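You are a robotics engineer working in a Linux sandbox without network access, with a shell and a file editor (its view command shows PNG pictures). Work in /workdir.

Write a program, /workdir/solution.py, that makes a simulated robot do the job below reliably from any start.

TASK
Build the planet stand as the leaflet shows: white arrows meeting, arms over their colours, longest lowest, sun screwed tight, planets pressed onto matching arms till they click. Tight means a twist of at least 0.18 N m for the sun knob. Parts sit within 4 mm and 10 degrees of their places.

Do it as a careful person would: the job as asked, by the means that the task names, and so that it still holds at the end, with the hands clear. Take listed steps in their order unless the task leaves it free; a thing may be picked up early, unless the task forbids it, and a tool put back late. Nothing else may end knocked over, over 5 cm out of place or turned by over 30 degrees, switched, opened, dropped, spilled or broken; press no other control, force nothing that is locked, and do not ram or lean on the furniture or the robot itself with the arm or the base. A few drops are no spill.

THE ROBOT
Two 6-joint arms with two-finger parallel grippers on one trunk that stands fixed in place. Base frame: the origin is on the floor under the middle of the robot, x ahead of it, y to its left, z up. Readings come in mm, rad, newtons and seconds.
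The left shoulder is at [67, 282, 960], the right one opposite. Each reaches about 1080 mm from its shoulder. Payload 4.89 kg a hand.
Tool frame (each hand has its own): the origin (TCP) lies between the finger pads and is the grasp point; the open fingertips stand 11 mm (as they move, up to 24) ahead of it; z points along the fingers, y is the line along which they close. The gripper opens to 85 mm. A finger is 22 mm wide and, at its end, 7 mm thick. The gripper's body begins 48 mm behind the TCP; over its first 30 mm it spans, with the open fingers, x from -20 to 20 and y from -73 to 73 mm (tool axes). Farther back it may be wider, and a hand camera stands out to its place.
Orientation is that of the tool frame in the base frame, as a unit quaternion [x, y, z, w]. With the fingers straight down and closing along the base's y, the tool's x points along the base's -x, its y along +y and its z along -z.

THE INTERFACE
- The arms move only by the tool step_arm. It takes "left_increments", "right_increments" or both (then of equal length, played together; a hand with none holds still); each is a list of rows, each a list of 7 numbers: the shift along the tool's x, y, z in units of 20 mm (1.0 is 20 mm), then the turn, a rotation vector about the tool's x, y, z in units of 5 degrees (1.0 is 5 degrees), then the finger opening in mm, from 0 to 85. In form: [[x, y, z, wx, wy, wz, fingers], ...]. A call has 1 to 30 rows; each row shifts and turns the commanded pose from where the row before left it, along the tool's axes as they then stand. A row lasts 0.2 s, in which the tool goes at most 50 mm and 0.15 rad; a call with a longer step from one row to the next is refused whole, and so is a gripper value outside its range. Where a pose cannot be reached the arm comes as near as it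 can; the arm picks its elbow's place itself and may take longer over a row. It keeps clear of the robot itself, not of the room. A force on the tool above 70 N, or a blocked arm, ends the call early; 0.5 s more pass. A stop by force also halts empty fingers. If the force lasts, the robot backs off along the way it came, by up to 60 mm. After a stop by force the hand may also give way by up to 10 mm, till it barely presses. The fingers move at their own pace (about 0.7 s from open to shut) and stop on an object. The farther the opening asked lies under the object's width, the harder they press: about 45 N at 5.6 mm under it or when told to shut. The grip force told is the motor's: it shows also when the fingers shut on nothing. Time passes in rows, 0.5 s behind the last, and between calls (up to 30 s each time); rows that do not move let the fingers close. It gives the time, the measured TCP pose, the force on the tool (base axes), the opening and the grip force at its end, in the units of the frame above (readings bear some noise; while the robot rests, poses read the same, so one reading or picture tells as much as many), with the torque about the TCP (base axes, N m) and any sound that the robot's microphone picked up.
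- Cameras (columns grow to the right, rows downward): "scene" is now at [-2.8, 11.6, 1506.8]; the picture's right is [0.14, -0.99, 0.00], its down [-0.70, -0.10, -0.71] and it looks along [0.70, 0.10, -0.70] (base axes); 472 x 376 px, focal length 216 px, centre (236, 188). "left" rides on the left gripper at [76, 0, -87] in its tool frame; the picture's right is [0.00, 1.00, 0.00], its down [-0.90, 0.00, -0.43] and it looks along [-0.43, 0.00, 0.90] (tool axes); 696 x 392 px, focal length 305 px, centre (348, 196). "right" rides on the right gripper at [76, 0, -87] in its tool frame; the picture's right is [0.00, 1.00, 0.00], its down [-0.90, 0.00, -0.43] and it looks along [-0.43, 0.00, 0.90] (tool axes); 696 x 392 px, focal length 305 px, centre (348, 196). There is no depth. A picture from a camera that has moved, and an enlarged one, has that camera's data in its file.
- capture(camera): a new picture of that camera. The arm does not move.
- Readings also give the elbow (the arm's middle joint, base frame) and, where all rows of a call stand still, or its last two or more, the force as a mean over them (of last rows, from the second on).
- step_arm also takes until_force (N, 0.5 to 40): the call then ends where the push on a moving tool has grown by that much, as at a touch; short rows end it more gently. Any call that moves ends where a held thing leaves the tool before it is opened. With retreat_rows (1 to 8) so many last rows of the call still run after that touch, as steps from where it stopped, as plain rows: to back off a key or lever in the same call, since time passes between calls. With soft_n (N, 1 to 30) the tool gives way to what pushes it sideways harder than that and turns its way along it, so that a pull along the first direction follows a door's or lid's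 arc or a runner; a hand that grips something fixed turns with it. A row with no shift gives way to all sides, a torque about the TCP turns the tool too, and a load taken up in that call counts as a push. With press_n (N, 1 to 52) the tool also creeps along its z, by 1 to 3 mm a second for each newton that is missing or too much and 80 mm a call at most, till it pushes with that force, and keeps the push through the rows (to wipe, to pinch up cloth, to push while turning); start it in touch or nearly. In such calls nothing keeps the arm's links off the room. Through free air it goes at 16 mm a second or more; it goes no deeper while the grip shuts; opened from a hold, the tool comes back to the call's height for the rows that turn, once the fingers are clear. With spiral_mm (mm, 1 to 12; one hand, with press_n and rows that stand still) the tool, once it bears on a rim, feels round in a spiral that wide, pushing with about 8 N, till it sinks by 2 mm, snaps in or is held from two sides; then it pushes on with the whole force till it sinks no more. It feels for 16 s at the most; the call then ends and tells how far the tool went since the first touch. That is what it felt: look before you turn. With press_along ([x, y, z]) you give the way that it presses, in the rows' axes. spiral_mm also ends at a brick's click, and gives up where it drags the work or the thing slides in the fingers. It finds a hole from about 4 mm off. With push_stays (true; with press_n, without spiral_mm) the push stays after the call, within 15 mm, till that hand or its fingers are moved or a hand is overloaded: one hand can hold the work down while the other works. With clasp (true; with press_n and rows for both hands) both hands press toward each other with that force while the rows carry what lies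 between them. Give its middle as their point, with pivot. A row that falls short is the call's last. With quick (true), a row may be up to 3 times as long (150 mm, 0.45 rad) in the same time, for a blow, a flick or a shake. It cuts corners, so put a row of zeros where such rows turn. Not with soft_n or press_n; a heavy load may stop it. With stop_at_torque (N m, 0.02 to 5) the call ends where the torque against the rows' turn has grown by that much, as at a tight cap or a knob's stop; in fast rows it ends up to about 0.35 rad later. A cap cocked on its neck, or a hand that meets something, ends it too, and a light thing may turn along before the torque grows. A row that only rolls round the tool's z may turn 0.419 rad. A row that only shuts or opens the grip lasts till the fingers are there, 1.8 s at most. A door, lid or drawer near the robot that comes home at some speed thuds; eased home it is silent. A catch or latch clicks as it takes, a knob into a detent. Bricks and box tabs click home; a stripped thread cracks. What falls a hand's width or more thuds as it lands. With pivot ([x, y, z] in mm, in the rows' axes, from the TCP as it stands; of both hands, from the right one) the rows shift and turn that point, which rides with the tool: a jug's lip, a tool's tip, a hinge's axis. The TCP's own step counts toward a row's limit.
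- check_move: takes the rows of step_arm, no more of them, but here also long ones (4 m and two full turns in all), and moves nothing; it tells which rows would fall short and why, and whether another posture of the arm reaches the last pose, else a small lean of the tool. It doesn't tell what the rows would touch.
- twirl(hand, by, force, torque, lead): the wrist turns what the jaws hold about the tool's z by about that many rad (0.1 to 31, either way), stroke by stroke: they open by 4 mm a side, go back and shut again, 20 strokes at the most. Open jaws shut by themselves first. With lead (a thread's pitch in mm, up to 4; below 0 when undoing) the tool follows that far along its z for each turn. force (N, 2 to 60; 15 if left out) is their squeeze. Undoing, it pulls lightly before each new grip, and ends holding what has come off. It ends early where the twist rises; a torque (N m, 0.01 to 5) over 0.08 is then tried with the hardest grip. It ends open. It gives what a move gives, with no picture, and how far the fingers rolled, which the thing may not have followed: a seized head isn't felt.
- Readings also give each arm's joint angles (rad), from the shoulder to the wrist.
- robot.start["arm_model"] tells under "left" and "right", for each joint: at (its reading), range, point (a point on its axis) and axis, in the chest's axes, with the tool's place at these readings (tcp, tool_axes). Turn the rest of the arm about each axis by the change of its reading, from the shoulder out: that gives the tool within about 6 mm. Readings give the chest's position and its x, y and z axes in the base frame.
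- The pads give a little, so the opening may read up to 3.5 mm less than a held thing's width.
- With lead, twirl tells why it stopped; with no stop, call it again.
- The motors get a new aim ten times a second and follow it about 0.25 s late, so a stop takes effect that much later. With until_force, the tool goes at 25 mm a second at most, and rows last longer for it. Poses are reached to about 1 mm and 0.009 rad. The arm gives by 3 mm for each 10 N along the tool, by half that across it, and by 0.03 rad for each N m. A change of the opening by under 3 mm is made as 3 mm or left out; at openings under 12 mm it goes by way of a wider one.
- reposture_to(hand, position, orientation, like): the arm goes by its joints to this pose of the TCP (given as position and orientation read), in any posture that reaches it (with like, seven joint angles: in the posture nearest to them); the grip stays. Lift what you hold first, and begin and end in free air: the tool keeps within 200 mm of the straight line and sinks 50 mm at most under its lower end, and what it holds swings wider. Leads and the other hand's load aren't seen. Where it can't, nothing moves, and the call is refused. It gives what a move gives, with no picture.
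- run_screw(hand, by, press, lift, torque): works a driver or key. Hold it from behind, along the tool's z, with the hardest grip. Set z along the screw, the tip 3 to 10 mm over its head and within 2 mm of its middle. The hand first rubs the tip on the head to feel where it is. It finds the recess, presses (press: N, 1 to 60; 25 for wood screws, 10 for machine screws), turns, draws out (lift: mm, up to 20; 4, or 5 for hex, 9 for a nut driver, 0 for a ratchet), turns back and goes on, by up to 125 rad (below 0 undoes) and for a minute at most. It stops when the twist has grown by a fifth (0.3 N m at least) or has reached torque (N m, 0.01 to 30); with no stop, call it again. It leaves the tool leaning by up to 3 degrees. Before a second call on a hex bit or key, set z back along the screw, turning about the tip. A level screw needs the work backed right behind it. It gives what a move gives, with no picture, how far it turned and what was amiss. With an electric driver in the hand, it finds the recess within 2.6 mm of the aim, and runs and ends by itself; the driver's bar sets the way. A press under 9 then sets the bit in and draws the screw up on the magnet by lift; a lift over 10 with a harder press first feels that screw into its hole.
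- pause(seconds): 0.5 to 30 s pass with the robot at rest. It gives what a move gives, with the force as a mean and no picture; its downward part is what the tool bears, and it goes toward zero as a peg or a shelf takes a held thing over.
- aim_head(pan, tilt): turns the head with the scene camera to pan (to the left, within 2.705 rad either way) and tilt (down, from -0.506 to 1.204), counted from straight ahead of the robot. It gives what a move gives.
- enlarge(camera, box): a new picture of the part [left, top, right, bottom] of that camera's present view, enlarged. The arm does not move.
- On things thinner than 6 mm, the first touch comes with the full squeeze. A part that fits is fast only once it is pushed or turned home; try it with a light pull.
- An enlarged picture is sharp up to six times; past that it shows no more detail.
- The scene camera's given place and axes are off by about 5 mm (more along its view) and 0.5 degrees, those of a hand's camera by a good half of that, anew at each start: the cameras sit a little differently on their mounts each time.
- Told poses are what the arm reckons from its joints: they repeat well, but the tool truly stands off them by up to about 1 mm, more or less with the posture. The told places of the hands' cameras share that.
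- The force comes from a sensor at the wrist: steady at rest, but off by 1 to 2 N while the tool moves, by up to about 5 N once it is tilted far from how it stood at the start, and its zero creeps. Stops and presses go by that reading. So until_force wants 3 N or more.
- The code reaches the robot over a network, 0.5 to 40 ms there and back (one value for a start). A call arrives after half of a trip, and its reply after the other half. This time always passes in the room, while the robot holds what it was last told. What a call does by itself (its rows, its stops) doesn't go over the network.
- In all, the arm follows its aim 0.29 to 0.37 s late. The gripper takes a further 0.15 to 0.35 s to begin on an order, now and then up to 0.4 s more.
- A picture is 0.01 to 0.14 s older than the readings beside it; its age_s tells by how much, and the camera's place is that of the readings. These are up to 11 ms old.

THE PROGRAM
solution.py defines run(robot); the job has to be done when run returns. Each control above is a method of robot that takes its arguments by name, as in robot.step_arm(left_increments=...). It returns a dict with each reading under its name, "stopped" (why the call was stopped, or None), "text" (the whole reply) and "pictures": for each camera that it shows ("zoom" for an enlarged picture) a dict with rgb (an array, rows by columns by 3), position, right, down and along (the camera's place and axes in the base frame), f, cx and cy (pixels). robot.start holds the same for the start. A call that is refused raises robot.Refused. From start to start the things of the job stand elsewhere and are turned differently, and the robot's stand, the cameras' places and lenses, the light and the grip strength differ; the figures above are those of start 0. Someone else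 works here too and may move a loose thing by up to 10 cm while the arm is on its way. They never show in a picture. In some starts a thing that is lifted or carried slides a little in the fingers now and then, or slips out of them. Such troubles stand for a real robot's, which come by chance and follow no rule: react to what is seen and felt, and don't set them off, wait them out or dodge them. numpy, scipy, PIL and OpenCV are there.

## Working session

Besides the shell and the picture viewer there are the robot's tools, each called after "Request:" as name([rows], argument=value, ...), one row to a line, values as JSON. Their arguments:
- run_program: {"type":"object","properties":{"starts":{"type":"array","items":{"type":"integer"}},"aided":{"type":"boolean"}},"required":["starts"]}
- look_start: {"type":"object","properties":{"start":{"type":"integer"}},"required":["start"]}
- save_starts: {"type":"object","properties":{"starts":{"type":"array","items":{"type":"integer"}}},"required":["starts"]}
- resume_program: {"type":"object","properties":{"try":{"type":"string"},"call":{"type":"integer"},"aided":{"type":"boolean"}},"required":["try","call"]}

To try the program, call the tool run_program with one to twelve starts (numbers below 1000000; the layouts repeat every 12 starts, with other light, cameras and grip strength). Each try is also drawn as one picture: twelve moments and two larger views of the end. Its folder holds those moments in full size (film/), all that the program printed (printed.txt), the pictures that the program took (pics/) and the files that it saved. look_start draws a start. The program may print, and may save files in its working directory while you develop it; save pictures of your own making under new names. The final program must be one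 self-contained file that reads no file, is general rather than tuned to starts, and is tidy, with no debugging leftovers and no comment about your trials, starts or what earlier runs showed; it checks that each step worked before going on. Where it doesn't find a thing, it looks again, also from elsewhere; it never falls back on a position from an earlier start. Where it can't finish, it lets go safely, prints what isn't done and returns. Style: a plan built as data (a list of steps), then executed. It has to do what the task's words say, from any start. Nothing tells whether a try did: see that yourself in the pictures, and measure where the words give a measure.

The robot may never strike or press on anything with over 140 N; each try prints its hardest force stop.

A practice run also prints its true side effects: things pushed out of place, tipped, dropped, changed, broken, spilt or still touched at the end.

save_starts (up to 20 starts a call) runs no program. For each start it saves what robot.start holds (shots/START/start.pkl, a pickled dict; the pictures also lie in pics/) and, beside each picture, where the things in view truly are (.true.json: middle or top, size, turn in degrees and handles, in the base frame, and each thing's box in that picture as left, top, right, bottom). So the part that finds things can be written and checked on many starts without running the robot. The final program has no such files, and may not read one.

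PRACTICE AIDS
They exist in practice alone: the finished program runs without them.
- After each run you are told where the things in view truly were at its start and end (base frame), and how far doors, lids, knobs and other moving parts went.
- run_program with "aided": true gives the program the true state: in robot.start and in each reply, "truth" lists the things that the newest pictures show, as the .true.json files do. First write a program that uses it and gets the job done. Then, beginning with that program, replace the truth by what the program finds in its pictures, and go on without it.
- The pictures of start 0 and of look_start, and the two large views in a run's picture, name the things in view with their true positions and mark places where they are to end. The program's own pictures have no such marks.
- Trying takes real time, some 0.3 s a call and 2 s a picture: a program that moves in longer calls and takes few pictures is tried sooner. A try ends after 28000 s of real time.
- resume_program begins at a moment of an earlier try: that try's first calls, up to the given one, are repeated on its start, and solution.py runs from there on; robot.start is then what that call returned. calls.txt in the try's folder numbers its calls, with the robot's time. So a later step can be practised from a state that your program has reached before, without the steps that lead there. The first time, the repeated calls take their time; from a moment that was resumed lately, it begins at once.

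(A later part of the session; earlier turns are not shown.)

```bash
cd /workdir; cat src/h_plan.py src/d_fit.py src/e_spot.py
```

```text
# --------------------------------------------------------------------------
# Choosing grasps, viewpoints and routes
# --------------------------------------------------------------------------

PLAY = 10.0
HOVER = 16.0
SLACK = 2.5


@dataclass(eq=False)
class Grasp:
    """The tool's pose in a part's frame.  Grasps of one style differ only by a turn about its axis."""
    pose: np.ndarray
    style: tuple
    cost: float


@lru_cache(maxsize=None)
def ring_grasps(width):
    """The pads' lowest corners take the hub's sides, so that the post passes in front of the hand."""
    grasps = []
    for azimuth, lean, roll in product(span(0, 350, 10), (0, 10, 20, 26, 31, 36, 42), (0, 180)):
        axes = leaning(azimuth, lean, roll)
        corner = max(3, 11 - 0.35 * lean) * heading(azimuth) - 4 * UP
        to_corner = fingertip(width) * axes[:, 2] + 11 * axes[:, 0] * np.sign(axes[:, 0] @ heading(azimuth))
        grasps.append(Grasp(frame(corner - to_corner, axes), (lean, roll), ((lean - 28) / 25) ** 2))
    return grasps


@lru_cache(maxsize=None)
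def knob_grasps(width):
    """The ends of the pads take the ball."""
    grasps = []
    for azimuth, lean, roll, twist in product(span(0, 345, 15), span(10, 150, 10), (0, 180), (0, -15, 15, -30, 30)):
        axes = leaning(azimuth, lean, roll + twist)
        middle = np.array([0, 0, fingertip(width) - 0.28 * width])
        cost = ((lean - 50) / 40) ** 2 + (twist / 40) ** 2
        grasps.append(Grasp(frame(-axes @ middle, axes), (lean, roll + twist), cost))
    return grasps


def grasps_from_above(part):
    grasps = knob_grasps(part.width) if part.knob else ring_grasps(part.width)
    upward = part.pose[2, :3]
    return [grasp for grasp in grasps if upward @ grasp.pose[:3, 2] < -0.5 and abs(upward @ grasp.pose[:3, 1]) < 0.3]


def gaps(hand, pose, obstacles, shut, opened):
    """For each obstacle, its distance from the fingers and from the rest of the hand and arm."""
    fingers, palm = (body.at(pose) for body in make_hand(round(shut), round(opened)))
    links = hand.arm.links(pose)
    rows = []
    for obstacle in obstacles:
        distances = obstacle.distance(np.vstack([links, pose[:3, 3]]))
        near = [gap_between(body, obstacle) if distances[-1] < reach else reach
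                for body, reach in ((fingers, 90), (palm, 260))]
        rows.append((near[0], min(near[1], distances[:-1].min() - LINK_RADIUS)))
    return np.array(rows)


def clearance(hand, pose, obstacles, opening):
    """How far the hand, its arm and its load are from everything."""
    least = gaps(hand, pose, obstacles, opening, opening).min()
    if hand.held is None:
        return least
    load = hand.held.at(pose @ hand.held.pose)
    return min(least, *(gap_between(load, obstacle) for obstacle in obstacles))


def awkwardness(hand, pose, part, obstacles, slack=0.0):
    """The cost of having the hand on a part in this pose: infinite where it cannot be."""
    strain = hand.arm.strain(pose, slack) + hand.arm.strain(raised(pose, 40), slack) / 2
    if strain == np.inf:
        return strain
    rest = Body("rest", part.solids[1:], part.pose) if part.solids[1:] else None
    fingers, palm = gaps(hand, pose, obstacles + ([rest] if rest else []), part.width, part.width + PLAY).T
    if fingers.min() < -slack or palm.min() < 3 - slack:
        return np.inf
    return strain + 2 * np.exp(-fingers / 2.5).sum() + 3 * np.exp(-palm / 6).sum()


def cheapest(options, surcharge, effort):
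    """Adds a surcharge that is slow to reckon to the cheaper of the options (cost, ...); lists them by the sum."""
    found = []
    for cost, *rest in sorted(options, key=lambda option: option[0]):
        if cost == np.inf or len(found) == effort:
            break
        cost += surcharge(*rest)
        if cost < np.inf:
            found.append((cost, *rest))
    return sorted(found, key=lambda option: option[0])


def placing(hand, grasp, goal, obstacles, effort=5, slack=0.0):
    """The cost and the tool's pose for bringing a part to its goal; a knob's collar must be in the camera's view."""
    if goal.knob and unit(carry(grasp, CAMERA_MOUNT[:3, 3]))[2] > 0.6:
        return np.inf, None
    poses = [goal.pose @ level((0, 0, 0), spin) @ grasp for spin in ([0] if goal.keyed else span(0, 345, 15))]
    options = [(hand.arm.strain(raised(pose, goal.way + HOVER), slack), pose) for pose in poses]
    found = cheapest(options, lambda pose: awkwardness(hand, pose, goal, obstacles, slack), effort)
    return found[0] if found else (np.inf, None)


def placing_pose(hand, goal, obstacles):
    """The tool's pose for placing the part as it is held, or None."""
    return placing(hand, inverse(hand.held.pose), goal, obstacles, 12, SLACK)[1]


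def placing_costs(goal, obstacles):
    """A function that gives, and remembers, the cost of placing the part with a hand and grasp."""
    known = {}

    def cost(hand, grasp):
        key = (hand, grasp if goal.keyed else grasp.style)
        if key not in known:
            known[key] = placing(hand, grasp.pose, goal, obstacles)[0]
        return known[key]
    return cost


def reaching(hand, part, grasp):
    """The cost of reaching a part, which grows on the other arm's side."""
    over = -np.sign(hand.arm.shoulder[1]) * part.place[1]
    return np.inf if over > 330 else max(over, 0) / 300 + hand.arm.strain(part.pose @ grasp)


def choose_grasp(part, hands, obstacles, onward=lambda hand, grasp: 0.0):
    """The cost, hand and grasp that are best for picking the part up, given the cost of going on with it."""
    def surcharge(hand, grasp):
        cost = onward(hand, grasp)
        return cost if cost == np.inf else cost + awkwardness(hand, part.pose @ grasp.pose, part, obstacles)

    options = [(grasp.cost + reaching(hand, part, grasp.pose), hand, grasp)
               for hand in hands for grasp in grasps_from_above(part)]
    return (cheapest(options, surcharge, 40) or [(np.inf, None, None)])[0]


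def resting_poses(part, bench):
    """The part, lying as it does or level, turned every way on clear places of the tray; each with its cost."""
    others = [body for body in bench.obstacles() if body not in (bench.table, bench.tray)]
    part = part.at(frame(axes=part.pose[:3, :3] if part.knob else turn(swing(part.pose[:3, 2], UP)) @ part.pose[:3, :3]))
    places = carry(bench.tray.pose, grid(span(-360, 360, 30), span(-130, 130, 26), -part.points()[:, 2].min()))
    for yaw in span(0, 340, 20):
        laid = turned(part.pose, yaw * UP)
        points = places[:, None] + carry(laid, part.skin[::len(part.skin) // 40])
        room = np.min([body.distance(points).min(1) for body in others], axis=0)
        inside = bench.tray.distance(points * (1, 1, 0) + (bench.floor - 4) * UP).max(1) < -3.9
        for place, free in zip(places[inside & (room > 12)], room[inside & (room > 12)]):
            yield 3 * np.exp(-free / 20) + (place[0] - 650) / 300, part.at(shifted(laid, place))


def choose_resting_pose(hand, hands, attitude, bench, onward):
    """Where to lay the held part so that a hand can go on with it; failing that, anywhere clear."""
    grasp, obstacles = inverse(hand.held.pose), bench.obstacles()
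    options = [(cost + reaching(hand, laid, grasp), laid) for cost, laid in resting_poses(attitude, bench)]
    options = [option for option in options if option[0] < np.inf]
    if not options:
        return None
    sequels = cheapest([(next_grasp.cost, taker, next_grasp) for taker in hands
                        for next_grasp in grasps_from_above(options[0][1])], onward, 60)[:12:2]
    relays = [(cost + later + reaching(taker, laid, next_grasp.pose), laid, taker, next_grasp.pose)
              for cost, laid in options for later, taker, next_grasp in sequels]

    def laying(laid):
        return awkwardness(hand, laid.pose @ grasp, laid, obstacles, SLACK)

    def relaying(laid, taker, next_grasp):
        cost = laying(laid)
        return cost if cost == np.inf else cost + awkwardness(taker, laid.pose @ next_grasp, laid, obstacles)

    found = cheapest(sorted(relays, key=lambda relay: relay[0])[:600], relaying, 20) or cheapest(options, laying, 10)
    return found[0][1] if found else None


def viewpoint(hand, point, obstacles, screens, distance, shunned=()):
    """A free pose from which the hand's camera sees the point obliquely, past the screens and not along shunned rays."""
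    options, now = [], hand.arm.posture(hand.pose)[0]
    for far, azimuth, lean, roll in product((1, 1.25, 1.6), span(0, 330, 30), (0, 15, 30, 45), span(0, 315, 45)):
        axes = leaning(azimuth, lean, roll)
        ray = axes @ CAMERA_MOUNT[:3, 2]
        if 0.72 < -ray[2] < 0.95 and all(ray @ other < 0.93 for other in shunned):
            pose = frame(point - far * distance * ray - axes @ CAMERA_MOUNT[:3, 3], axes)
            turning = np.linalg.norm(hand.arm.posture(pose)[0] - now)
            options.append((hand.arm.strain(pose) + 2 * far + ray[2] + lean / 60 + turning / 400, pose, ray))
    for cost, pose, ray in sorted(options, key=lambda option: option[0]):
        line = point - np.outer(span(35, distance, 5), ray)
        if cost < np.inf and min(body.distance(line).min() for body in screens) > 15 \
                and clearance(hand, pose, obstacles, WIDE_OPEN) > 25:
            return pose
    return None


def sighting_poses(hand, above, tip, obstacles, screens):
    """Two free poses near the one above a tip from which the camera sees it past the held part, the nearer last."""
    aside = unit(above[:3, 1] * (1, 1, 0))
    stub = np.vstack([tip + around(4.5, -depth, 8) for depth in (0, 4, 8, 12)])
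    carried = [*make_hand(round(hand.width), round(hand.width)), hand.held]
    options = []
    for offset in product((0, -22, 22, -50, 50, -105, 105), (0, -25, 25), (0, 15, 40)):
        pose = shifted(above, offset @ np.array([np.cross(aside, UP), aside, UP]))
        local = carry(inverse(pose @ CAMERA_MOUNT), stub)
        shown = np.all(abs(local[:, :2]) * HAND_FOCAL < local[:, 2:] * (HAND_PICTURE / 2 - 12), axis=1)
        shown &= ~hidden(stub, carry(pose, CAMERA_MOUNT[:3, 3]), [body.at(pose @ body.pose) for body in carried] + screens)
        if shown.mean() > 0.4:
            options.append((np.linalg.norm(offset) / 200 - shown.mean() + hand.arm.strain(pose, SLACK) / 5, pose))
    poses = []
    for cost, pose in sorted(options, key=lambda option: option[0]):
        if cost < np.inf and len(poses) < 2 and all(np.linalg.norm(pose - other) > 35 for other in poses) \
                and clearance(hand, pose, obstacles, hand.width) > 6:
            poses.append(pose)
    return sorted(poses, key=lambda pose: -np.linalg.norm(pose - above))


def free_round(hand, pose, sun, obstacles):
    """Whether the hand has room to be in this pose on its way round the sun."""
    return hand.arm.strain(pose) + hand.arm.strain(raised(pose, 40)) / 2 < 1.1 \
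        and gaps(hand, pose, obstacles, sun.width, sun.width + PLAY).min() > 6


def free_turn(hand, sun, way, obstacles):
    """By how many degrees, up to 60, the hand can go round the sun this way (1 is counter-clockwise)."""
    return next((angle - 10 for angle in span(10, 60, 10)
                 if not free_round(hand, turned(hand.pose, way * angle * UP, sun.place), sun, obstacles)), 60.0)


def widest_sweep(hand, sun, obstacles):
    """The longest free way round the sun in degrees, and the tool's pose at its clockwise end."""
    sweeps = []
    for (lean, roll), grasp in {grasp.style: grasp for grasp in knob_grasps(sun.width)}.items():
        if 30 <= lean <= 80 and roll in (0, 180):
            poses = [level(sun.place, spin) @ grasp.pose for spin in span(0, 350, 10)]
            free = [free_round(hand, pose, sun, obstacles) for pose in poses] * 2
            sweeps += [(10.0 * (free[first:first + 25] + [False]).index(False) - 10, pose)
                       for first, pose in enumerate(poses)]
    return max(sweeps, key=lambda sweep: sweep[0])


def route(hand, target, obstacles, floor):
    """Poses that lead to the target through free air, as low as that allows, or None."""
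    ends, opening = (hand.pose, target), max(hand.opening, hand.width)
    end_gaps = [clearance(hand, pose, obstacles, opening) for pose in ends]
    home = np.array([600, 0.4 * hand.arm.shoulder[1], 0])

    def free(pose):
        needed = min(15, *(min(0.7 * gap, gap - 1) + 0.15 * np.linalg.norm(pose[:3, 3] - end[:3, 3])
                           + 0.1 * np.linalg.norm(turn_between(pose, end)) for gap, end in zip(end_gaps, ends)))
        return hand.arm.strain(pose, 4) < np.inf and clearance(hand, pose, obstacles, opening) > needed

    for height, back in ((0, 0), (100, 0), (150, 0), (150, 0.25), (210, 0), (210, 0.25), (260, 0.15), (210, 0.6),
                         (300, 0.4), (300, 1)):
        vias = [shifted(end, max(floor + height - end[2, 3], 0) * UP + back * (home - end[:3, 3]) * (1, 1, 0))
                for end in ends]
        corners = [ends[0], *vias, target]
        poses = [pose for start, end in zip(corners, corners[1:]) if not np.allclose(start, end)
                 for pose in hand.arm.blend(start, end)]
        if all(map(free, poses[1::2] + poses[::2])):
            return poses
    return None


# --------------------------------------------------------------------------
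# Pictures, and fitting a body's edges to them
# --------------------------------------------------------------------------

class View:
    """A picture, the frame of its camera (x right, y down, z along the view) and what blocks its view."""

    def __init__(self, picture, correction=np.eye(4), blockers=()):
        self.blockers = list(blockers)
        axes = np.array([picture["right"], picture["down"], picture["along"]], float).T
        self.told = frame(picture["position"], Rotation.from_matrix(axes).as_matrix())
        self.pose = self.told @ correction
        self.focal = picture["f"]
        self.centre = np.array([picture["cx"], picture["cy"]]) - 0.5
        self.rgb = np.asarray(picture["rgb"], np.float32)
        self.size = np.array(self.rgb.shape[1::-1])
        logs = np.log(cv2.GaussianBlur(self.rgb, (0, 0), 0.8) + 25)
        self.tones = logs @ np.array([[0.33, 1.5, 0], [0.33, -1.5, 1.2], [0.33, 0, -1.2]], np.float32)

    @property
    def eye(self):
        return self.pose[:3, 3]

    def project(self, points):
        local = carry(inverse(self.pose), points)
        return self.centre + self.focal * local[..., :2] / np.maximum(local[..., 2:], 1e-3)

    def shows(self, pixels, margin=0):
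        return np.all((pixels >= margin) & (pixels <= self.size - 1 - margin), axis=-1)

    def on_plane(self, pixels, height):
        """The points at this height that the pixels show."""
        flat = (np.asarray(pixels, float) - self.centre) / self.focal
        rays = np.concatenate([flat, np.ones_like(flat[..., :1])], -1) @ self.pose[:3, :3].T
        return self.eye + rays * (height - self.eye[2]) / np.minimum(rays[..., 2:], -1e-3)

    def pixels_per_mm(self, place):
        return self.focal / np.linalg.norm(place - self.eye)


def sample(image, pixels):
    flat = pixels.astype(np.float32).reshape(len(pixels), -1, 2)
    values = cv2.remap(image, flat[..., 0], flat[..., 1], cv2.INTER_LINEAR, borderMode=cv2.BORDER_REPLICATE)
    return values.reshape(pixels.shape[:-1] + image.shape[2:])


def hidden(points, eye, bodies):
    """Which points have one of the bodies between them and the eye."""
    rays = points[:, None] + np.geomspace(0.4, 110, 44)[:, None] * unit(eye - points)[:, None]
    return np.any([body.distance(rays).min(1) < -0.05 for body in bodies], axis=0)


def visible_edges(body, view, others):
    """The body's edge points that a view shows, their pixels and the edges' normals there."""
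    eye = carry(inverse(body.pose), view.eye)
    spacing = max(0.8, 7 / view.pixels_per_mm(body.place))
    edges = np.vstack([solid.edges(eye, spacing) for solid in body.solids])
    points = carry(body.pose, edges[:, :3])
    pixels = view.project(points)
    along = view.project(points + 0.1 * edges[:, 3:] @ body.pose[:3, :3].T) - pixels
    keep = view.shows(pixels, 4) & (np.linalg.norm(along, axis=1) > 0.02 * view.pixels_per_mm(body.place))
    keep[keep] = ~hidden(points[keep], view.eye, [body, *others, *view.blockers])
    return points[keep], pixels[keep], unit(along[keep])[:, ::-1] * [1, -1]


def nudged(pose, step):
    """The pose shifted by step[:3] and turned by step[3:], both in its own axes."""
    return pose @ frame(step[:3], turn(step[3:]))


def edge_profiles(body, views, others, span):
    """For each visible edge point: the edge strength across it, and its pixel shift per step of the pose."""
    strengths, slopes = [], []
    offsets = np.arange(-span, span + 1)
    for view in views:
        points, pixels, normals = visible_edges(body, view, others)
        if len(points) == 0:
            continue
        across = pixels[:, None] + offsets[:, None] * normals[:, None]
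        tones = sum(sample(view.tones, across + side * normals[:, None, ::-1] * [1, -1]) for side in (-2, 0, 2)) / 3
        strengths.append(np.linalg.norm(gaussian_filter1d(tones, 0.8, axis=1, order=1, mode="nearest"), axis=2))
        local = carry(inverse(body.pose), points)
        moved = [view.project(carry(nudged(body.pose, 0.01 * step), local)) for step in np.eye(6)]
        slopes.append(np.stack([((new - pixels) * normals).sum(1) / 0.01 for new in moved], 1))
    if not strengths:
        return np.zeros((0, len(offsets))), np.zeros((0, 6))
    return np.vstack(strengths), np.vstack(slopes)


def search_step(strengths, slopes, spread, offset, rng):
    """The step of the pose that puts most edge points on edges; offset is the way already gone."""
    span = strengths.shape[1] // 2
    merit = strengths / (strengths + 0.04)
    merit = merit - 0.7 * gaussian_filter1d(merit, 5, axis=1, mode="nearest")
    rows = np.arange(len(merit))[:, None]
    steps = np.vstack([np.zeros(6), rng.normal(size=(1500, 6)) * spread])
    for blur in (4.0, 3.0, 2.0, 1.5, 1.0, 0.7, 0.5, 0.5):
        smooth = gaussian_filter1d(merit, blur, axis=1, mode="constant")
        columns = np.clip(np.rint(slopes @ steps.T).astype(int) + span, 0, 2 * span)
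        scores = smooth[rows, columns].mean(0) * blur ** 0.5 - 0.002 * (((steps + offset) / spread) ** 2).sum(1)
        best = steps[np.argsort(-scores)[:40]]
        information = slopes.T @ slopes / len(slopes) / (0.45 * blur) ** 2 + np.diag(4 / spread ** 2)
        jitter = rng.normal(size=(40, 20, 6)) @ np.linalg.cholesky(np.linalg.inv(information)).T
        steps = np.vstack([best, (best[:, None] + jitter).reshape(-1, 6)])
    return best[0]


def polish_step(strengths, slopes, spread, offset):
    """A least-squares step toward the nearest edges, and the share of edge points that have one."""
    span = strengths.shape[1] // 2
    rows = np.arange(len(strengths))
    peaks = (strengths[:, 1:-1] >= strengths[:, :-2]) & (strengths[:, 1:-1] >= strengths[:, 2:])
    liking = peaks * strengths[:, 1:-1] * np.exp(-0.5 * (np.arange(1 - span, span) / 1.8) ** 2)
    best = liking.argmax(1) + 1
    before, top, after = (strengths[rows, best + side] for side in (-1, 0, 1))
    misses = best - span + np.clip(0.5 * (before - after) / np.minimum(before - 2 * top + after, -1e-9), -0.5, 0.5)
    trust = (liking.max(1) > 0) * top ** 2 / (top ** 2 + 0.03 ** 2)
    step = np.zeros(6)
    for _ in range(6):
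        weights = trust / (1 + (misses - slopes @ step) ** 2) ** 2 / 4
        step = np.linalg.solve(slopes.T * weights @ slopes + np.diag(1 / spread ** 2),
                               slopes.T @ (weights * misses) - offset / spread ** 2)
    return step, float(np.mean((abs(misses - slopes @ step) < 1.5) & (trust > 0.15)))


def fit(body, views, spread, others=()):
    """Moves the body onto the edges in the views; returns it and the share of its edges found.

    spread holds how far off its pose may be: three shifts and three turns, in the body's axes.
    """
    spread = np.maximum(np.array(spread, float), 1e-3)
    rng = np.random.default_rng(0)
    offset, share = np.zeros(6), 0.0
    for search in (1.0, 0.4, None, None, None):
        strengths, slopes = edge_profiles(body, views, others, 60 if search else 6)
        if len(slopes) < 15:
            return body, 0.0
        if search:
            some = rng.permutation(len(slopes))[:400]
            step = search_step(strengths[some], slopes[some], spread * search, offset * search ** 2, rng)
        else:
            step, share = polish_step(strengths, slopes, spread, offset)
        body, offset = body.at(nudged(body.pose, step)), offset + step
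    return body, share


# --------------------------------------------------------------------------
# Spotting parts by their colours
# --------------------------------------------------------------------------

SHADES = {"marble": ("marble", "grey", "navy", "white"),
          "navy": ("marble", "grey", "navy", "white", "blue")}


class Colours:
    """Which pixels of a view show which colour, less those that known things explain."""

    def __init__(self, view, known=()):
        self.view = view
        red, green, blue = np.moveaxis(cv2.GaussianBlur(view.rgb, (0, 0), 0.6) + 6, 2, 0)
        warm, yellow = np.log(red / green), np.log(green / blue)
        neutral = (abs(warm - 0.06) < 0.15) & (yellow < 0.21)
        self.masks = {
            "brass": (yellow - warm > 0.3) & (warm > 0) & (warm < 0.56) & (yellow > 0.45) | (green > 240),
            "orange": (warm > 0.57) & (warm < 1) & (yellow > 0.68),
            "red": (warm > 0.75) & (yellow < 0.65),
            "green": (warm < -0.15) & (yellow > 0.1),
            "blue": (yellow < -0.33) & (warm < -0.04) & (blue > 60),
            "grey": neutral & (yellow > -0.15) & (green > 45),
            "marble": neutral & (green < 140),
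            "navy": (yellow < 0.1) & (green < 75),
            "white": (warm < 0.2) & (yellow < 0.3) & (green > 125),
            "wood": (warm > 0.2) & (yellow > 0.2)}
        self.masks["dark"] = self.masks["marble"] | self.masks["navy"]
        for body in (*known, *view.blockers):
            self.erase(body)

    def erase(self, body, margin=3.0):
        for solid in body.solids:
            if solid.colour not in (None, "wood"):
                points = carry(body.pose, solid.skin)
                outline = cv2.convexHull(np.clip(self.view.project(points), -9999, 9999).round().astype(np.int32))
                covered = cv2.fillConvexPoly(np.zeros(self.view.rgb.shape[:2], np.uint8), outline, 1)
                width = int(np.clip(2 * margin * self.view.pixels_per_mm(points.mean(0)), 1, 40))
                cv2.polylines(covered, [outline], True, 1, width)
                for colour in SHADES.get(solid.colour, [solid.colour] if solid.colour in self.masks else self.masks):
                    self.masks[colour] &= covered == 0

    def share(self, colour, points):
        """The share of the points (along the last axis) that show the colour."""
        pixels = self.view.project(points)
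        columns, rows = np.moveaxis(np.clip(pixels.round(), 0, self.view.size - 1).astype(int), -1, 0)
        shown = self.masks[colour.split()[-1]][rows, columns] & self.view.shows(pixels)
        return (shown != colour.startswith("not ")).mean(-1)

    def likeness(self, part, places, axes):
        shares = [self.share(colour, places[..., None, :] + points @ axes.T) for colour, points in part.marks]
        return np.exp(np.mean(np.log(np.maximum(shares, 0.05)), axis=0))

    def spot(self, part, places):
        """The part, level, at the best of the places for its origin, or None."""
        colour, points = part.marks[0]
        places = places[self.share(colour, places[:, None] + points[::len(points) // 8]) > 0.45]
        places = places[self.share(colour, places[:, None] + points) > 0.55]
        if len(places) == 0:
            return None
        yaws = span(0, 357, 3) if part.keyed else [0.0]
        scores = np.array([self.likeness(part, places, turn(yaw * UP)) for yaw in yaws])
        best_yaw, best_place = np.unravel_index(scores.argmax(), scores.shape)
        if scores.max() < 0.7:
            return None
        alike = (scores[best_yaw] > scores.max() - 0.03) & (np.linalg.norm(places - places[best_place], axis=1) < 8)
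        return part.at(level(places[alike].mean(0), yaws[best_yaw]))
```

```bash
cd /workdir; cat src/i_work.py
```

```text
# --------------------------------------------------------------------------
# Finding, fetching and setting down
# --------------------------------------------------------------------------

GOOD_FIT = 0.45


def extent(part):
    return np.ptp(part.skin, axis=0).max()


def middle_of(part):
    return carry(part.pose, (part.skin.min(0) + part.skin.max(0)) / 2)


def close_ups(hand, part):
    """An enlarged picture of a knob or a ring's hub, and for a long part the whole picture too."""
    if part.knob:
        return [hand.look(middle_of(part), extent(part) + 22)]
    return [hand.look(part.place, part.width + 24)] + ([hand.look()] if part.keyed else [])


class Worker:
    """The two hands, of which one is busy while the other is parked, and what is known of the bench."""

    def __init__(self, robot, parts):
        self.robot = robot
        self.hands = [Hand(robot, side) for side in ("left", "right")]
        self.bench = Bench()
        self.wanted = list(parts)
        self.scene_correction = np.eye(4)
        self.busy = self.lay = None

    # Moving

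    def parking(self, hand):
        return frame((400, np.sign(hand.arm.shoulder[1]) * 410, self.bench.floor + 340 if self.bench.tray else 1090),
                     DOWN)

    def travel(self, hand, target):
        if self.busy not in (None, hand):
            self.park()
        self.busy = hand
        if np.linalg.norm(hand.pose[:3, 3] - target[:3, 3]) < 3 and np.linalg.norm(turn_between(hand.pose, target)) < 2:
            return
        poses = route(hand, target, self.bench.obstacles(), self.bench.floor)
        if poses is None and hand.arm.strain(raised(hand.pose, 40), 4) < np.inf:
            hand.shift(40 * UP, until_force=8)
            poses = route(hand, target, self.bench.obstacles(), self.bench.floor)
        if poses is None:
            raise Trouble("no free way for the arm")
        stopped = hand.follow(poses)
        hand.check_grip()
        if stopped or np.linalg.norm(hand.pose[:3, 3] - target[:3, 3]) > 20:
            raise Trouble("the arm did not get there")
        hand.settle(target, 2.5)

    def park(self):
        if self.busy is not None:
            self.travel(self.busy, self.parking(self.busy))
            self.busy = None

    def go_and_look(self, point, distance, subject=(), shunned=()):
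        """Takes a hand to where it sees the point, hidden by nothing but the subject; returns that hand."""
        obstacles = self.bench.obstacles()
        screens = [body for body in obstacles if all(body.pose is not part.pose for part in subject)]
        for hand in sorted(self.hands, key=lambda hand: np.linalg.norm(point - hand.arm.shoulder)):
            pose = viewpoint(hand, point, obstacles, screens, distance, shunned)
            if pose is not None:
                self.travel(hand, pose)
                hand.grip(WIDE_OPEN)
                return hand
        raise Trouble("no place to look from")

    # Finding

    def get_ready(self):
        """Parks the hands, checks the cameras and finds what is on the table."""
        bench = self.bench
        for hand in self.hands:
            hand.follow(hand.arm.blend(hand.pose, self.parking(hand)))
            hand.rest()
            hand.calibrate()
        for pan, tilt in ((0.05, 0.74), (0.35, 0.74), (-0.25, 0.74), (0.05, 0.9), (0.05, 0.6)):
            self.robot.aim_head(pan=pan, tilt=tilt)
            first = survey_picture(self.robot, np.eye(4))
            seen = spot_base(first, (875, 0, USUAL_TABLE_HEIGHT + BASE_HEIGHT), (325, 500))
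            if seen is not None:
                break
        else:
            raise Trouble("the base is not to be seen")
        bench.base = seen
        bench.find_fixtures(first, seen)
        if not self.measure_base():
            raise Trouble("the base cannot be made out")
        self.park()
        view = survey_picture(self.robot, np.eye(4))
        shift = bench.base.place - fit_stand(bench.base, [view], (9, 9, 9, 0, 0, 0))[0].place
        first.pose = view.pose = shifted(view.told, shift)
        self.scene_correction = inverse(view.told) @ view.pose
        bench.find_fixtures(first, seen.at(level((*(seen.place + shift)[:2], bench.base.place[2]))))
        bench.loose = bench.spot_parts(view, self.wanted)

    def measure_base(self):
        """Measures the base from close by; tells whether that worked."""
        bench, shunned = self.bench, []
        for _ in range(4):
            hand = self.go_and_look(bench.base.place + 60 * UP, 260, bench.stand(), shunned)
            wide = hand.look()
            shunned.append(wide.pose[:3, 2])
            base = spot_base(wide, bench.base.place, (130, 130))
            if base is None:
                continue
            rings = [part.at(base.pose @ inverse(bench.base.pose) @ part.pose) for part in bench.built]
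            views = [wide, *(hand.look(carry(base.pose, point), size)
                             for point, size in (((0, 0, HEX_HEIGHT), 50), ((0, 80, 0), 70)))]
            base, share = fit_stand(base, views, (2, 2, 2, 0, 0, 1), rings)
            if share > GOOD_FIT and arrow_contrast(base, views[2]) > 0.5:
                bench.move_base(base)
                return True
        return False

    def survey(self):
        """Looks the table over with the scene camera."""
        self.park()
        self.bench.loose = self.bench.spot_parts(survey_picture(self.robot, self.scene_correction), self.wanted)

    def search_round(self, name):
        """Looks for a part with the hands' cameras, place by place."""
        bench = self.bench
        part = next(part for part in self.wanted if part.name == name)
        for place in ((0, -190, 0), (0, 110, 0), (250, -60, 0), (-250, -60, 0), (470, 0, 0), (-470, 0, 0)):
            with suppress(Trouble):
                hand = self.go_and_look(carry(bench.tray.pose, place), 330, [bench.base, *bench.stand(), *bench.loose])
                found = bench.spot_parts(hand.look(), [part], bench.loose)
                bench.loose += found
                if found:
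                    yield

    def searches(self, name):
        """Looks ever more thoroughly for a part, pausing whenever there may be something new."""
        yield
        for _ in range(2):
            self.survey()
            yield
        yield from self.search_round(name)
        self.bench.phantoms = []

    def easiest(self, name):
        """The loose part of this name that has most room round it, or None."""
        def room(part):
            return min(body.distance(part.place[None])[0] for body in (self.bench.base, *self.bench.loose)
                       if body is not part)
        return max((part for part in self.bench.loose if part.name == name), key=room, default=None)

    def locate(self, part):
        """Measures a loose part from close by; None if it is not there."""
        bench, shunned = self.bench, []
        for _ in range(3):
            hand = self.go_and_look(middle_of(part) if part.keyed else part.place, 200, [part], shunned)
            wide = hand.look()
            seen = bench.look_round(wide, part)
            if seen is None:
                break
            close = hand.look(middle_of(seen) if seen.keyed else seen.place, extent(seen) + 36)
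            others = [other for other in bench.loose if other is not part and other.distance(seen.place[None])[0] < 60]
            seen, share = fit_lying(seen, [close], others)
            if share > GOOD_FIT:
                bench.update(part, seen)
                return seen
            shunned.append(wide.pose[:3, 2])
        bench.update(part, None)
        bench.phantoms.append(part)
        return None

    def find(self, name):
        for _ in self.searches(name):
            part = self.easiest(name)
            part = part and self.locate(part)
            if part is not None:
                return part
        raise Trouble(f"the {name} is not to be found")

    def inspect(self, goal):
        """Looks whether a part that is not lying about sits on its post or peg."""
        bench = self.bench
        bench.perched = []
        hand = self.go_and_look(goal.place + goal.way / 2 * UP, 230, bench.stand())
        view = hand.look(goal.place + goal.way / 2 * UP, goal.way + goal.width + 30)
        fits = [fit(goal.at(raised(goal.pose, height)), [view], (1, 1, 2, 3, 3, 2 * goal.keyed), bench.stand())
                for height in span(0, goal.way, 5)]
        seen, share = max(fits, key=lambda found: found[1] * (found[0].place[2] > goal.place[2] - 3))
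        if share > 0.65 and np.linalg.norm(seen.place[:2] - goal.place[:2]) < 4:
            bench.perched = [seen]

    def surroundings(self, part):
        """All but the part, with what it lies on lowered till it just bears it."""
        supports = self.bench.supports()
        sunk = np.clip(min(gap_between(part, support) for support in supports), -5, 0)
        return [body.at(raised(body.pose, sunk)) if body in supports else body for body in self.bench.obstacles(part)]

    # Holding

    def close_in(self, hand, part, grasp):
        """Lowers the open fingers round a part; returns it as seen from just above."""
        hand.opening = part.width + PLAY
        self.travel(hand, raised(part.pose @ grasp, 40))
        spread = (1.5, 1.5, 1.5, 2, 2, 0) if part.knob else (1.5, 1.5, 0.15, 0.1, 0.1, part.keyed)
        seen, share = fit(part, close_ups(hand, part), spread, self.bench.built + [self.bench.post])
        if share < GOOD_FIT or np.linalg.norm(seen.place - part.place) > 6:
            raise Trouble(f"the {part.name} has moved")
        target = shifted(part.pose @ grasp, seen.place - part.place)
        hand.settle(raised(target, 14), 1.0)
        if hand.move(target, 4, until_force=5):
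            if hand.pose[2, 3] > target[2, 3] + 2.5:
                raise Trouble(f"the fingers met something at the {part.name}")
            hand.shift(0.8 * UP)
        return seen

    def take_hold(self, hand, part, grasp):
        seen = self.close_in(hand, part, grasp.pose)
        hand.grip(part.width - 8)
        hand.held = seen.at(inverse(hand.pose) @ seen.pose)
        hand.held.pose[1, 3] = 0
        self.bench.update(part, None)
        self.bench.perched = []
        hand.check_grip()

    def check_hold(self, hand):
        """Measures how the part sits in the fingers; a small change has the benefit of the doubt."""
        hand.check_grip()
        load = hand.load
        views = close_ups(hand, load)
        best, least = None, GOOD_FIT
        for spread in ((1, 1, 0.3, 0.4, 0.4, 1) if load.keyed else (1, 1, 1, 4, 4, 0),
                       (2, 2, 2, 5, 5, 3 * load.keyed), (4, 4, 4, 12, 12, 5 * load.keyed)):
            if least < 0.9:
                seen, share = fit(load, views, spread, self.bench.stand())
                if share > least:
                    best, least = seen, share + 0.08
        if best is None:
            raise Trouble(f"the {load.name} is not properly in the hand")
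        hand.held = best.at(CAMERA_MOUNT @ inverse(views[0].told) @ best.pose)

    def let_go(self, hand, rise=40):
        part = hand.load
        hand.held = None
        hand.grip(part.width + PLAY)
        hand.shift(rise * UP)
        return part

    def set_down(self, hand, goal):
        """Lays the held part on the tray, placed and turned to suit the way to its goal."""
        onward = placing_costs(goal, self.bench.obstacles())
        laid = choose_resting_pose(hand, self.hands, self.lay, self.bench, onward)
        if laid is None:
            raise Trouble(f"no room to lay the {goal.name} down")
        target = laid.pose @ inverse(hand.held.pose)
        self.travel(hand, raised(target, 30))
        hand.move(raised(target, -8), 5, until_force=4)
        hand.check_grip()
        self.bench.update(None, self.let_go(hand))

    def fetch(self, goal):
        """Takes the part in a grasp that will do for its goal, laying it down on the way if need be."""
        for relays in range(4):
            part = self.lay = self.find(goal.name)
            obstacles = self.surroundings(part)
            cost, hand, grasp = choose_grasp(part, self.hands, obstacles, placing_costs(goal, obstacles))
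            direct = cost < 9 + 3 * relays
            if not direct:
                cost, hand, grasp = choose_grasp(part, self.hands, obstacles)
            if hand is None:
                raise Trouble(f"the {part.name} cannot be grasped where it lies")
            self.take_hold(hand, part, grasp)
            hand.shift(40 * UP, 10)
            self.check_hold(hand)
            if direct and placing_pose(hand, goal, self.bench.obstacles()) is not None:
                return hand
            self.set_down(hand, goal)
        raise Trouble(f"no grasp takes the {goal.name} to its place")

    def take_perched(self, goal):
        """Takes hold of the part that sits on its post or peg."""
        part = self.bench.perched[0]
        obstacles = self.bench.obstacles(part)

        def onward(hand, grasp):
            return awkwardness(hand, shifted(part.pose, goal.place - part.place) @ grasp.pose, goal, obstacles)

        _, hand, grasp = choose_grasp(part, self.hands, obstacles, onward)
        if hand is None:
            raise Trouble(f"the {part.name} cannot be grasped where it sits")
        self.take_hold(hand, part, grasp)
        return hand
```

```bash
cd /workdir; cat src/j_steps.py dev/hooks.py; cat dev/l.sh; cat dev/build.py
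```

```text
# --------------------------------------------------------------------------
# Putting parts in place
# --------------------------------------------------------------------------

GIVE = np.array([0.15, 0.15, 0.35])
CLICK_FORCES = (14, 19, 24, 30)
SNUG_TWIST, TIGHT_TWIST = 0.12, 0.45
LAST_STROKE = 30.0


def above(hand, goal):
    """How far the held part is above its goal."""
    return hand.load.place[2] - goal.place[2]


def tool_for(hand, goal):
    """The tool's pose with which the held part would be at its goal."""
    load = hand.load
    axes = goal.pose[:3, :3] if goal.keyed else turn(swing(load.pose[:3, 2], goal.pose[:3, 2])) @ load.pose[:3, :3]
    return frame(goal.place, axes) @ inverse(hand.held.pose)


def ease(hand):
    """Gives way to what pushes the hand."""
    hand.shift(GIVE * (hand.feel() - hand.zero))


def line_up(worker, hand, goal, holder_name):
    """Brings the held part over the post or peg that is to take it; returns the goal as measured from there."""
    bench = worker.bench
    holder = next(body for body in bench.stand() if body.name == holder_name)
    pose = placing_pose(hand, goal, bench.obstacles())
    if pose is None:
        raise Trouble(f"the {goal.name} cannot be put in place as it is held")
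    tip = goal.place + (goal.way - goal.depth) * UP
    screens, views = [part for part in bench.built if part is not holder], []
    for stop in sighting_poses(hand, raised(pose, goal.way + HOVER), tip, bench.obstacles(), screens):
        worker.travel(hand, stop)
        views.append(hand.look(tip - 4 * UP, 44))
        views[-1].blockers.append(hand.load)
    spread = (1.2, 1.2, 0.5, 0, 0, 0) if holder_name == "post" else (0.8, 0.8, 1, 0, 1, 2.5)
    seen, share = fit(holder, views, spread, screens)
    if share < GOOD_FIT:
        raise Trouble(f"the {holder.name} is not where it should be")
    shift = carry(seen.pose @ inverse(holder.pose), tip) - tip
    goal = goal.at(shifted(goal.pose, shift))
    worker.travel(hand, raised(shifted(pose, shift), goal.way + HOVER))
    worker.check_hold(hand)
    if placing_pose(hand, goal, bench.obstacles()) is None:
        raise Trouble(f"the {goal.name} has slid in the fingers")
    hand.settle(raised(tool_for(hand, goal), goal.way + 4), 0.4)
    return goal


def slide_to(worker, hand, goal, height):
    """Moves a part along its post to a height above its goal; where it binds, eases and levels it."""
    way = np.sign(height - above(hand, goal) + 1e-6) if height else -1
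    for _ in range(8):
        hand.shift((height - above(hand, goal) + 3 * way) * UP, 5, until_force=6)
        hand.check_grip()
        if way * (height - above(hand, goal)) < 3.5:
            return
        ease(hand)
        worker.check_hold(hand)
        hand.move(tool_for(hand, goal.at(frame(hand.load.place, goal.pose[:3, :3]))))
    raise Trouble(f"the {goal.name} binds")


def slide_on(worker, hand, goal):
    """Takes a ring down the post till it bears on what is below."""
    hand.zero = hand.feel()
    slide_to(worker, hand, goal, 0)
    if above(hand, goal) < -6:
        raise Trouble(f"the {goal.name} has gone down past its place")
    worker.let_go(hand, goal.way + 25)


def lower_knob(hand, goal):
    """Lowers a knob till it bears inside its bore, feeling round for the bore if the tip misses it."""
    hand.zero = hand.feel()
    hand.shift(-(above(hand, goal) + 2) * UP, 2, until_force=4)
    if above(hand, goal) > goal.way - 2:
        hand.press(6, 3, spiral_mm=4)
    else:
        hand.press(6)
    hand.check_grip()
    if above(hand, goal) > goal.way - 2:
        raise Trouble(f"the {goal.name} does not find its seat")


def is_fast(hand):
    """Tries the held part with a light pull."""
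    start = hand.pose[2, 3]
    hand.shift(6.5 * UP, 2)
    hand.check_grip()
    if hand.pose[2, 3] > start + 1.5:
        return False
    hand.shift(-4 * UP)
    return True


def press_on(worker, hand, goal):
    """Presses a planet onto its peg, harder and harder till it clicks."""
    hand.heard = ""
    lower_knob(hand, goal)
    for force in CLICK_FORCES:
        if "snap" not in hand.heard:
            hand.press(force, 6)
    hand.check_grip()
    ease(hand)
    if "snap" not in hand.heard and not is_fast(hand):
        raise Trouble(f"the {goal.name} has not clicked")
    worker.let_go(hand)


def go_round(hand, pose, axis, first, last):
    """Takes the tool round an upright axis from one angle to another, both counted from the pose."""
    angles = np.linspace(first, last, int(abs(last - first) / 8) + 2)
    hand.follow([turned(pose, angle * UP, axis) for angle in angles[1:]])


def catch_thread(hand, goal, obstacles):
    """Sets the sun on the post and turns it till the thread holds it."""
    go_round(hand, hand.pose, goal.place, 0, free_turn(hand, goal, 1, obstacles))
    hand.settle(raised(tool_for(hand, goal), goal.way + 3), 0.4)
    lower_knob(hand, goal)
    go_round(hand, hand.pose, hand.load.place, 0, -free_turn(hand, goal, -1, obstacles))
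    if not is_fast(hand):
        raise Trouble("the thread has not caught the sun")


def stroke(hand, end, sun, angle, squeeze):
    """Goes back with open fingers and turns the sun clockwise by the angle; returns the twist that it then took."""
    go_round(hand, end, sun.place, 0, angle)
    hand.settle(turned(end, angle * UP, sun.place), 0.5)
    hand.grip(sun.width - squeeze)
    if hand.width < sun.width - 2.5 - squeeze / 3:
        raise Trouble("the sun is not between the fingers")
    go_round(hand, end, sun.place, angle, 0)
    twist = hand.twist(sun.place)
    hand.grip(sun.width + PLAY)
    return twist - hand.twist(sun.place)


def screw_on(worker, hand, goal):
    """Runs the sun down in long, light strokes and tightens it in short, firm ones, which the hand's give limits."""
    bench = worker.bench
    obstacles = bench.obstacles()
    if above(hand, goal) > goal.way:
        catch_thread(hand, goal, obstacles)
    sun = goal.at(level(worker.let_go(hand).place))
    bench.perched = [sun]
    sweep, end = widest_sweep(hand, sun, obstacles)
    if sweep < LAST_STROKE:
        raise Trouble("no room to turn the sun")
    sun = worker.close_in(hand, sun, inverse(sun.pose) @ end)
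    end, height, twist, snug = hand.pose, sun.place[2] - goal.place[2], 0.0, False
    while twist < TIGHT_TWIST:
        if height < -3:
            raise Trouble("the sun does not get tight")
        angle, squeeze = (LAST_STROKE, 8) if snug else (sweep, 4)
        twist = stroke(hand, end, sun, angle, squeeze)
        snug = twist > SNUG_TWIST * (1 - snug / 2) or height < -1.5
        drop = THREAD_PITCH * angle / 360
        end, height = raised(end, -drop if height > 0 else 0), height - drop
    hand.shift(40 * UP)
    bench.perched = []


# --------------------------------------------------------------------------
# The plan
# --------------------------------------------------------------------------

ATTEMPTS = 6


@dataclass
class Step:
    """A part, posed in the base's frame, what takes it, and how it is put there."""
    part: Part
    holder: str
    put: Callable


def make_plan():
    def placed(part, place, way, yaw=0.0):
        return replace(part, pose=level(place, yaw), way=way)

    def ring(part, underside, yaw=0.0):
        return Step(placed(part, (underside + part.depth) * UP, POST_HEIGHT - underside, yaw), "post", slide_on)

    plan, planets = [ring(make_dial(), 0)], []
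    for index, colour in enumerate(sorted(ARM_LENGTHS, key=ARM_LENGTHS.get, reverse=True)):
        arm = ring(make_arm(colour), 13 + 20 * index, SECTORS[colour])
        plan += [arm, ring(make_spacer(), 23 + 20 * index)]
        planet = make_planet(colour)
        place = carry(arm.part.pose, (ARM_LENGTHS[colour], 0, BOSS_TOP + planet.depth))
        planets.insert(0, Step(placed(planet, place, PEG_TOP - BOSS_TOP), arm.part.name, press_on))
    sun = make_sun()
    plan.append(Step(placed(sun, (HEX_HEIGHT + sun.depth) * UP, POST_HEIGHT - HEX_HEIGHT), "post", screw_on))
    return plan + planets


def get_clear(worker, goal):
    """After a trouble: lifts the busy hand out of the work, and lays down what it still holds."""
    hand = worker.busy
    if hand is None:
        return
    hand.rest(3)
    on_axis = hand.held is not None and np.linalg.norm(hand.load.place[:2] - goal.place[:2]) < 12
    if hand.holds() and on_axis and above(hand, goal) < goal.way + 8:
        try:
            slide_to(worker, hand, goal, goal.way + HOVER)
        except Trouble:
            hand.held = None
            hand.grip(goal.width + PLAY)
    if not hand.holds():
        hand.held = None
        hand.grip(max(hand.opening, goal.width + PLAY))
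    hand.shift(np.clip(worker.bench.floor + 230 - hand.pose[2, 3], 0, 160 if on_axis else 50) * UP, until_force=12)
    if hand.held is not None:
        with suppress(Trouble):
            worker.check_hold(hand)
        worker.set_down(hand, goal)


def take_stock(worker, step):
    """Before a new attempt: measures the base again and looks whether a lost part is on its post or peg."""
    bench, name = worker.bench, step.part.name
    worker.measure_base()
    if sum(part.name == name for part in bench.loose) < sum(part.name == name for part in worker.wanted):
        worker.inspect(step.part.at(bench.base.pose @ step.part.pose))


def carry_out(worker, step):
    """Tries a step till it is done; tells whether it is."""
    bench = worker.bench
    for attempt in range(ATTEMPTS):
        try:
            if attempt:
                take_stock(worker, step)
            goal = step.part.at(bench.base.pose @ step.part.pose)
            if bench.perched:
                step.put(worker, worker.take_perched(goal), goal)
            else:
                hand = worker.fetch(goal)
                step.put(worker, hand, line_up(worker, hand, goal, step.holder))
            bench.built.append(goal)
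            worker.wanted.remove(step.part)
            return True
        except Trouble as trouble:
            print(f"{step.part.name}: {trouble}")
        for _ in range(3):
            with suppress(Trouble):
                get_clear(worker, step.part.at(bench.base.pose @ step.part.pose))
                break
        else:
            return False
    return False


def run(robot):
    plan = make_plan()
    worker = Worker(robot, [step.part for step in plan])
    try:
        worker.get_ready()
        for step in plan:
            if not carry_out(worker, step) and step.holder == "post":
                break
        worker.park()
    except Trouble as trouble:
        print(trouble)
    print("Not done: " + ", ".join(part.name for part in worker.wanted) if worker.wanted else "The stand is built.")


# ===== development hooks =====
import pickle, io, base64, time as _time, traceback, builtins, os, sys
np.set_printoptions(precision=2, suppress=True, linewidth=200)
_LOG = open("log.txt", "w") if not globals().get("OFFLINE") else sys.stdout
_S = {"n": 0, "fit": 0, "t": 0}
def log(*a):
    _LOG.write(" ".join(map(str, a)) + "\n"); _LOG.flush()
def print(*a):
    log(f"## [{_S['n']}]", *a); builtins.print(f"[{_S['n']} {_S['t']:.0f}s]", *a)
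class _Robot:
    def __init__(s, r): s._r = r; s.start = r.start; s.Refused = r.Refused
    def __getattr__(s, name):
        f = getattr(s._r, name)
        def call(**k):
            r = f(**k); _S["n"] += 1; _S["t"] = r.get("time_s", _S["t"])
            if name in ("capture", "enlarge", "aim_head"): return r
            if not globals().get("OFFLINE"):
                with open("ft.txt", "a") as g:
                    for q in ("left", "right"): g.write(" ".join(map(str, [_S["n"], r["time_s"], int(q == "right"), *r[q + "_position"], *r[q + "_orientation"], *r[q + "_contact_force"], *r[q + "_ft_torque"], r[q + "_width"]])) + "\n")
            h = k.get("hand") or ("left" if "left_increments" in k else "right")
            rows = k.get(h + "_increments", [])
            known = ("stopped", "text", "time_s", "pictures", "truth", "chest position", "chest axes", "head pan, tilt")
            extra = {a: b for a, b in r.items() if a not in known and not a.startswith(("left", "right", "stopped"))}
            who = "<".join(fr.name for fr in traceback.extract_stack()[-2:-7:-1] if fr.name not in ("send", "follow", "move", "carry_out", "run", "<module>", "wrapped_"))
            log(f"{_S['n']} {r['time_s']:.0f}s {h[0]} {who} n={len(rows)}", {a: b for a, b in k.items() if "increments" not in a and a != "press_along"} or "", *r[h + "_position"], "F", *r[h + "_contact_force"], "T", *r[h + "_ft_torque"], "w", r[h + "_width"], r[h + "_grasp_force"], (r["stopped"] or "").replace("the force on the tool changed by as much as was asked", "FORCE")[:70].split(";")[0], extra or "")
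            return r
        return call
def _over(view, bodies, others=()):
    im = np.ascontiguousarray(view.rgb[:, :, ::-1].astype(np.uint8))
    for b in bodies:
        for q in visible_edges(b, view, others)[1]: cv2.circle(im, tuple(np.round(q * 16).astype(int)), 8, (0, 255, 0), -1, cv2.LINE_AA, 4)
    return im
class _P(pickle.Pickler):
    def persistent_id(s, o):
        if isinstance(o, _Robot): return "ROBOT"
        if isinstance(o, type) and globals().get(o.__name__) is o and o.__name__ not in ("Rotation",): return o.__name__
    def reducer_override(s, o):
        if isinstance(o, View): return _view, ({k: (v.astype(np.uint8) if k == "rgb" else v) for k, v in vars(o).items() if k != "tones"},)
        return NotImplemented
_view = dict
def _dump(o, f):
    with open(f, "wb") as g: _P(g).dump(o)
def _load(data, robot=None):
    u = pickle.Unpickler(io.BytesIO(data)); u.persistent_load = lambda n: robot if n == "ROBOT" else globals()[n]
    return u.load()
def _shown(fn):
    def wrapped_(body, views, *a, **k):
        depth = _S.get("depth", 0); _S["depth"] = depth + 1
        try: res = fn(body, views, *a, **k)
        finally: _S["depth"] = depth
        if depth == 0 and not globals().get("OFFLINE"):
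            b, q = res; _S["fit"] += 1; who = traceback.extract_stack()[-2].name
            log(f"   fit{_S['fit']} {who} {b.name} q={q:.2f} at", b.place, "d", b.place - body.place, "rot", turn_between(body.pose, b.pose), f"tilt {tilt_of(b.pose):.1f} yaw {bearing(b.pose[:3, 0]):.1f}")
            os.makedirs("fits", exist_ok=True); others = a[-1] if a and isinstance(a[-1], list) else ()
            cv2.imwrite(f"fits/{_S['fit']:03d}_{who}_{b.name.replace(' ', '_')}.jpg", _over(views[0], [b], others))
            if b.name != "tray": _dump((fn.__name__, body, views, a, res), f"fits/{_S['fit']:03d}.pkl")
        return res
    return wrapped_
fit, fit_lying, fit_stand = _shown(fit), _shown(fit_lying), _shown(fit_stand)
_choose = choose_grasp
def choose_grasp(part, offers, obstacles, *a, **k):
    t = _time.process_time(); r = _choose(part, offers, obstacles, *a, **k)
    log("   grasp", part.name, round(r[0], 2), r[1] and r[1].side, r[2] and tuple(map(int, r[2].style)), f"{_time.process_time() - t:.1f}s"); return r
_spot = Bench.spot_parts
def _spot_parts(s, view, parts, *a):
    r = _spot(s, view, parts, *a); log("   spotted", len(r), "of", len(parts), "missing", [p.name for p in parts if sum(q.name == p.name for q in r) < sum(q.name == p.name for q in parts)])
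    if not globals().get("OFFLINE"):
        cv2.imwrite(f"survey{_S['n']}.jpg", _over(view, [*r, s.base, s.tray, *[b for b in s.room if b.name != 'wall']])); _dump((s, view, parts), f"survey{_S['n']}.pkl")
    return r
Bench.spot_parts = _spot_parts
_round = Bench.look_round
def _look_round(s, view, part):
    if not globals().get("OFFLINE"): _dump((s, view, part), f"round{_S['n']}.pkl")
    return _round(s, view, part)
Bench.look_round = _look_round
_stroke = stroke
def stroke(*a):
    r = _stroke(*a); log(f"   stroke {a[3]:.0f} twist {r:.2f}"); return r
_slide = slide_to
def slide_to(worker, hand, goal, height):
    _slide(worker, hand, goal, height); log("   slid", goal.name, hand.load.place - goal.place)
_carry_out, _run, _plan = carry_out, run, make_plan
def carry_out(worker, step):
    k = [i for i, s in enumerate(_S["plan"]) if s is step][0]
    log(f"==== step {k} {step.part.name} call {_S['n']} time {_S['t']}"); _dump((worker, _S["n"], [s.part for s in _S["plan"]]), f"state{k}.pkl")
    if CONFIG.get("steps") is not None and k not in CONFIG["steps"]: return True
    return _carry_out(worker, step)
_ready = Worker.get_ready
def _get_ready(s):
    _ready(s); log("   base", s.bench.base.place, round(bearing(s.bench.base.pose[:3, 0]), 1), "tray", s.bench.tray.place, [b.name for b in s.bench.room])
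Worker.get_ready = _get_ready
def make_plan():
    _S["plan"] = _plan(); return _S["plan"]
def run(robot):
    robot = _Robot(robot)
    try:
        if "state" in CONFIG:
            worker, _S["n"], parts = _load(base64.b64decode(CONFIG["state"]), robot); plan = make_plan()
            worker.wanted = [s.part for s, p in zip(plan, parts) if p in worker.wanted]
            new = {s.part.name: s.part for s in plan}
            worker.bench.loose = [new[p.name].at(p.pose) for p in worker.bench.loose]
            worker.bench.built = [replace(new[p.name], pose=p.pose, way=p.way) for p in worker.bench.built]
            worker.bench.base = make_base().at(worker.bench.base.pose)
            robot.start = {**robot.start, "arm_model": pickle.loads(base64.b64decode(CONFIG["model"])), "chest position": [0, 0, 960]}; fresh = Worker(robot, [])
            for o, f in ((worker, fresh), (worker.bench, fresh.bench), *zip(worker.hands, fresh.hands)):
                for a, b in vars(f).items(): vars(o).setdefault(a, b)
            if "script" in CONFIG: exec(CONFIG["script"], dict(globals(), worker=worker, plan=plan, robot=robot)); return
            for step in plan[CONFIG["from"]:]:
                if not carry_out(worker, step): break
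            worker.park()
        else: _run(robot)
    except SystemExit: pass
    except Exception: log(traceback.format_exc()); print('CRASH', traceback.format_exc()[-100:])
    log("==== end", _S["n"], _S["t"])
#!/bin/bash
# l.sh START [from-step [to-step]] : log of the latest run
d=$(ls -d runs/*_start$1* | tail -1); echo $d
if [ -z "$2" ]; then cut -c1-${W:-210} $d/log.txt; else sed -n "/^==== step $2 /,/^==== step ${3:-99} /p" $d/log.txt | cut -c1-${W:-210}; fi
import sys,glob,base64,argparse,pickle,io,re
p=argparse.ArgumentParser(); p.add_argument('--final',action='store_true'); p.add_argument('--steps'); p.add_argument('--resume',nargs=2); p.add_argument('--script'); a=p.parse_args()
src=''.join(open(f).read() for f in sorted(glob.glob('/workdir/src/*.py')))
if not a.final:
    C={}
    if a.steps: C['steps']=eval('['+a.steps+']')
    if a.resume:
        run,k=a.resume; C['state']=base64.b64encode(open(f'/workdir/runs/{run}/state{k}.pkl','rb').read()).decode(); C['from']=int(k) if k.isdigit() else 0
        C['model']=base64.b64encode(pickle.dumps(pickle.load(open('/workdir/shots/0/start.pkl','rb'))['arm_model'])).decode()
        print([l for l in open(f'/workdir/runs/{run}/log.txt') if l.startswith(f'==== step {k} ')])
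    if a.script: C['script']=open(a.script).read()
    src+=f'\n\nCONFIG={C!r}\n'+open('/workdir/dev/hooks.py').read()
compile(src,'solution.py','exec'); open('/workdir/solution.py','w').write(src); print(len(src.splitlines()),'lines')
```

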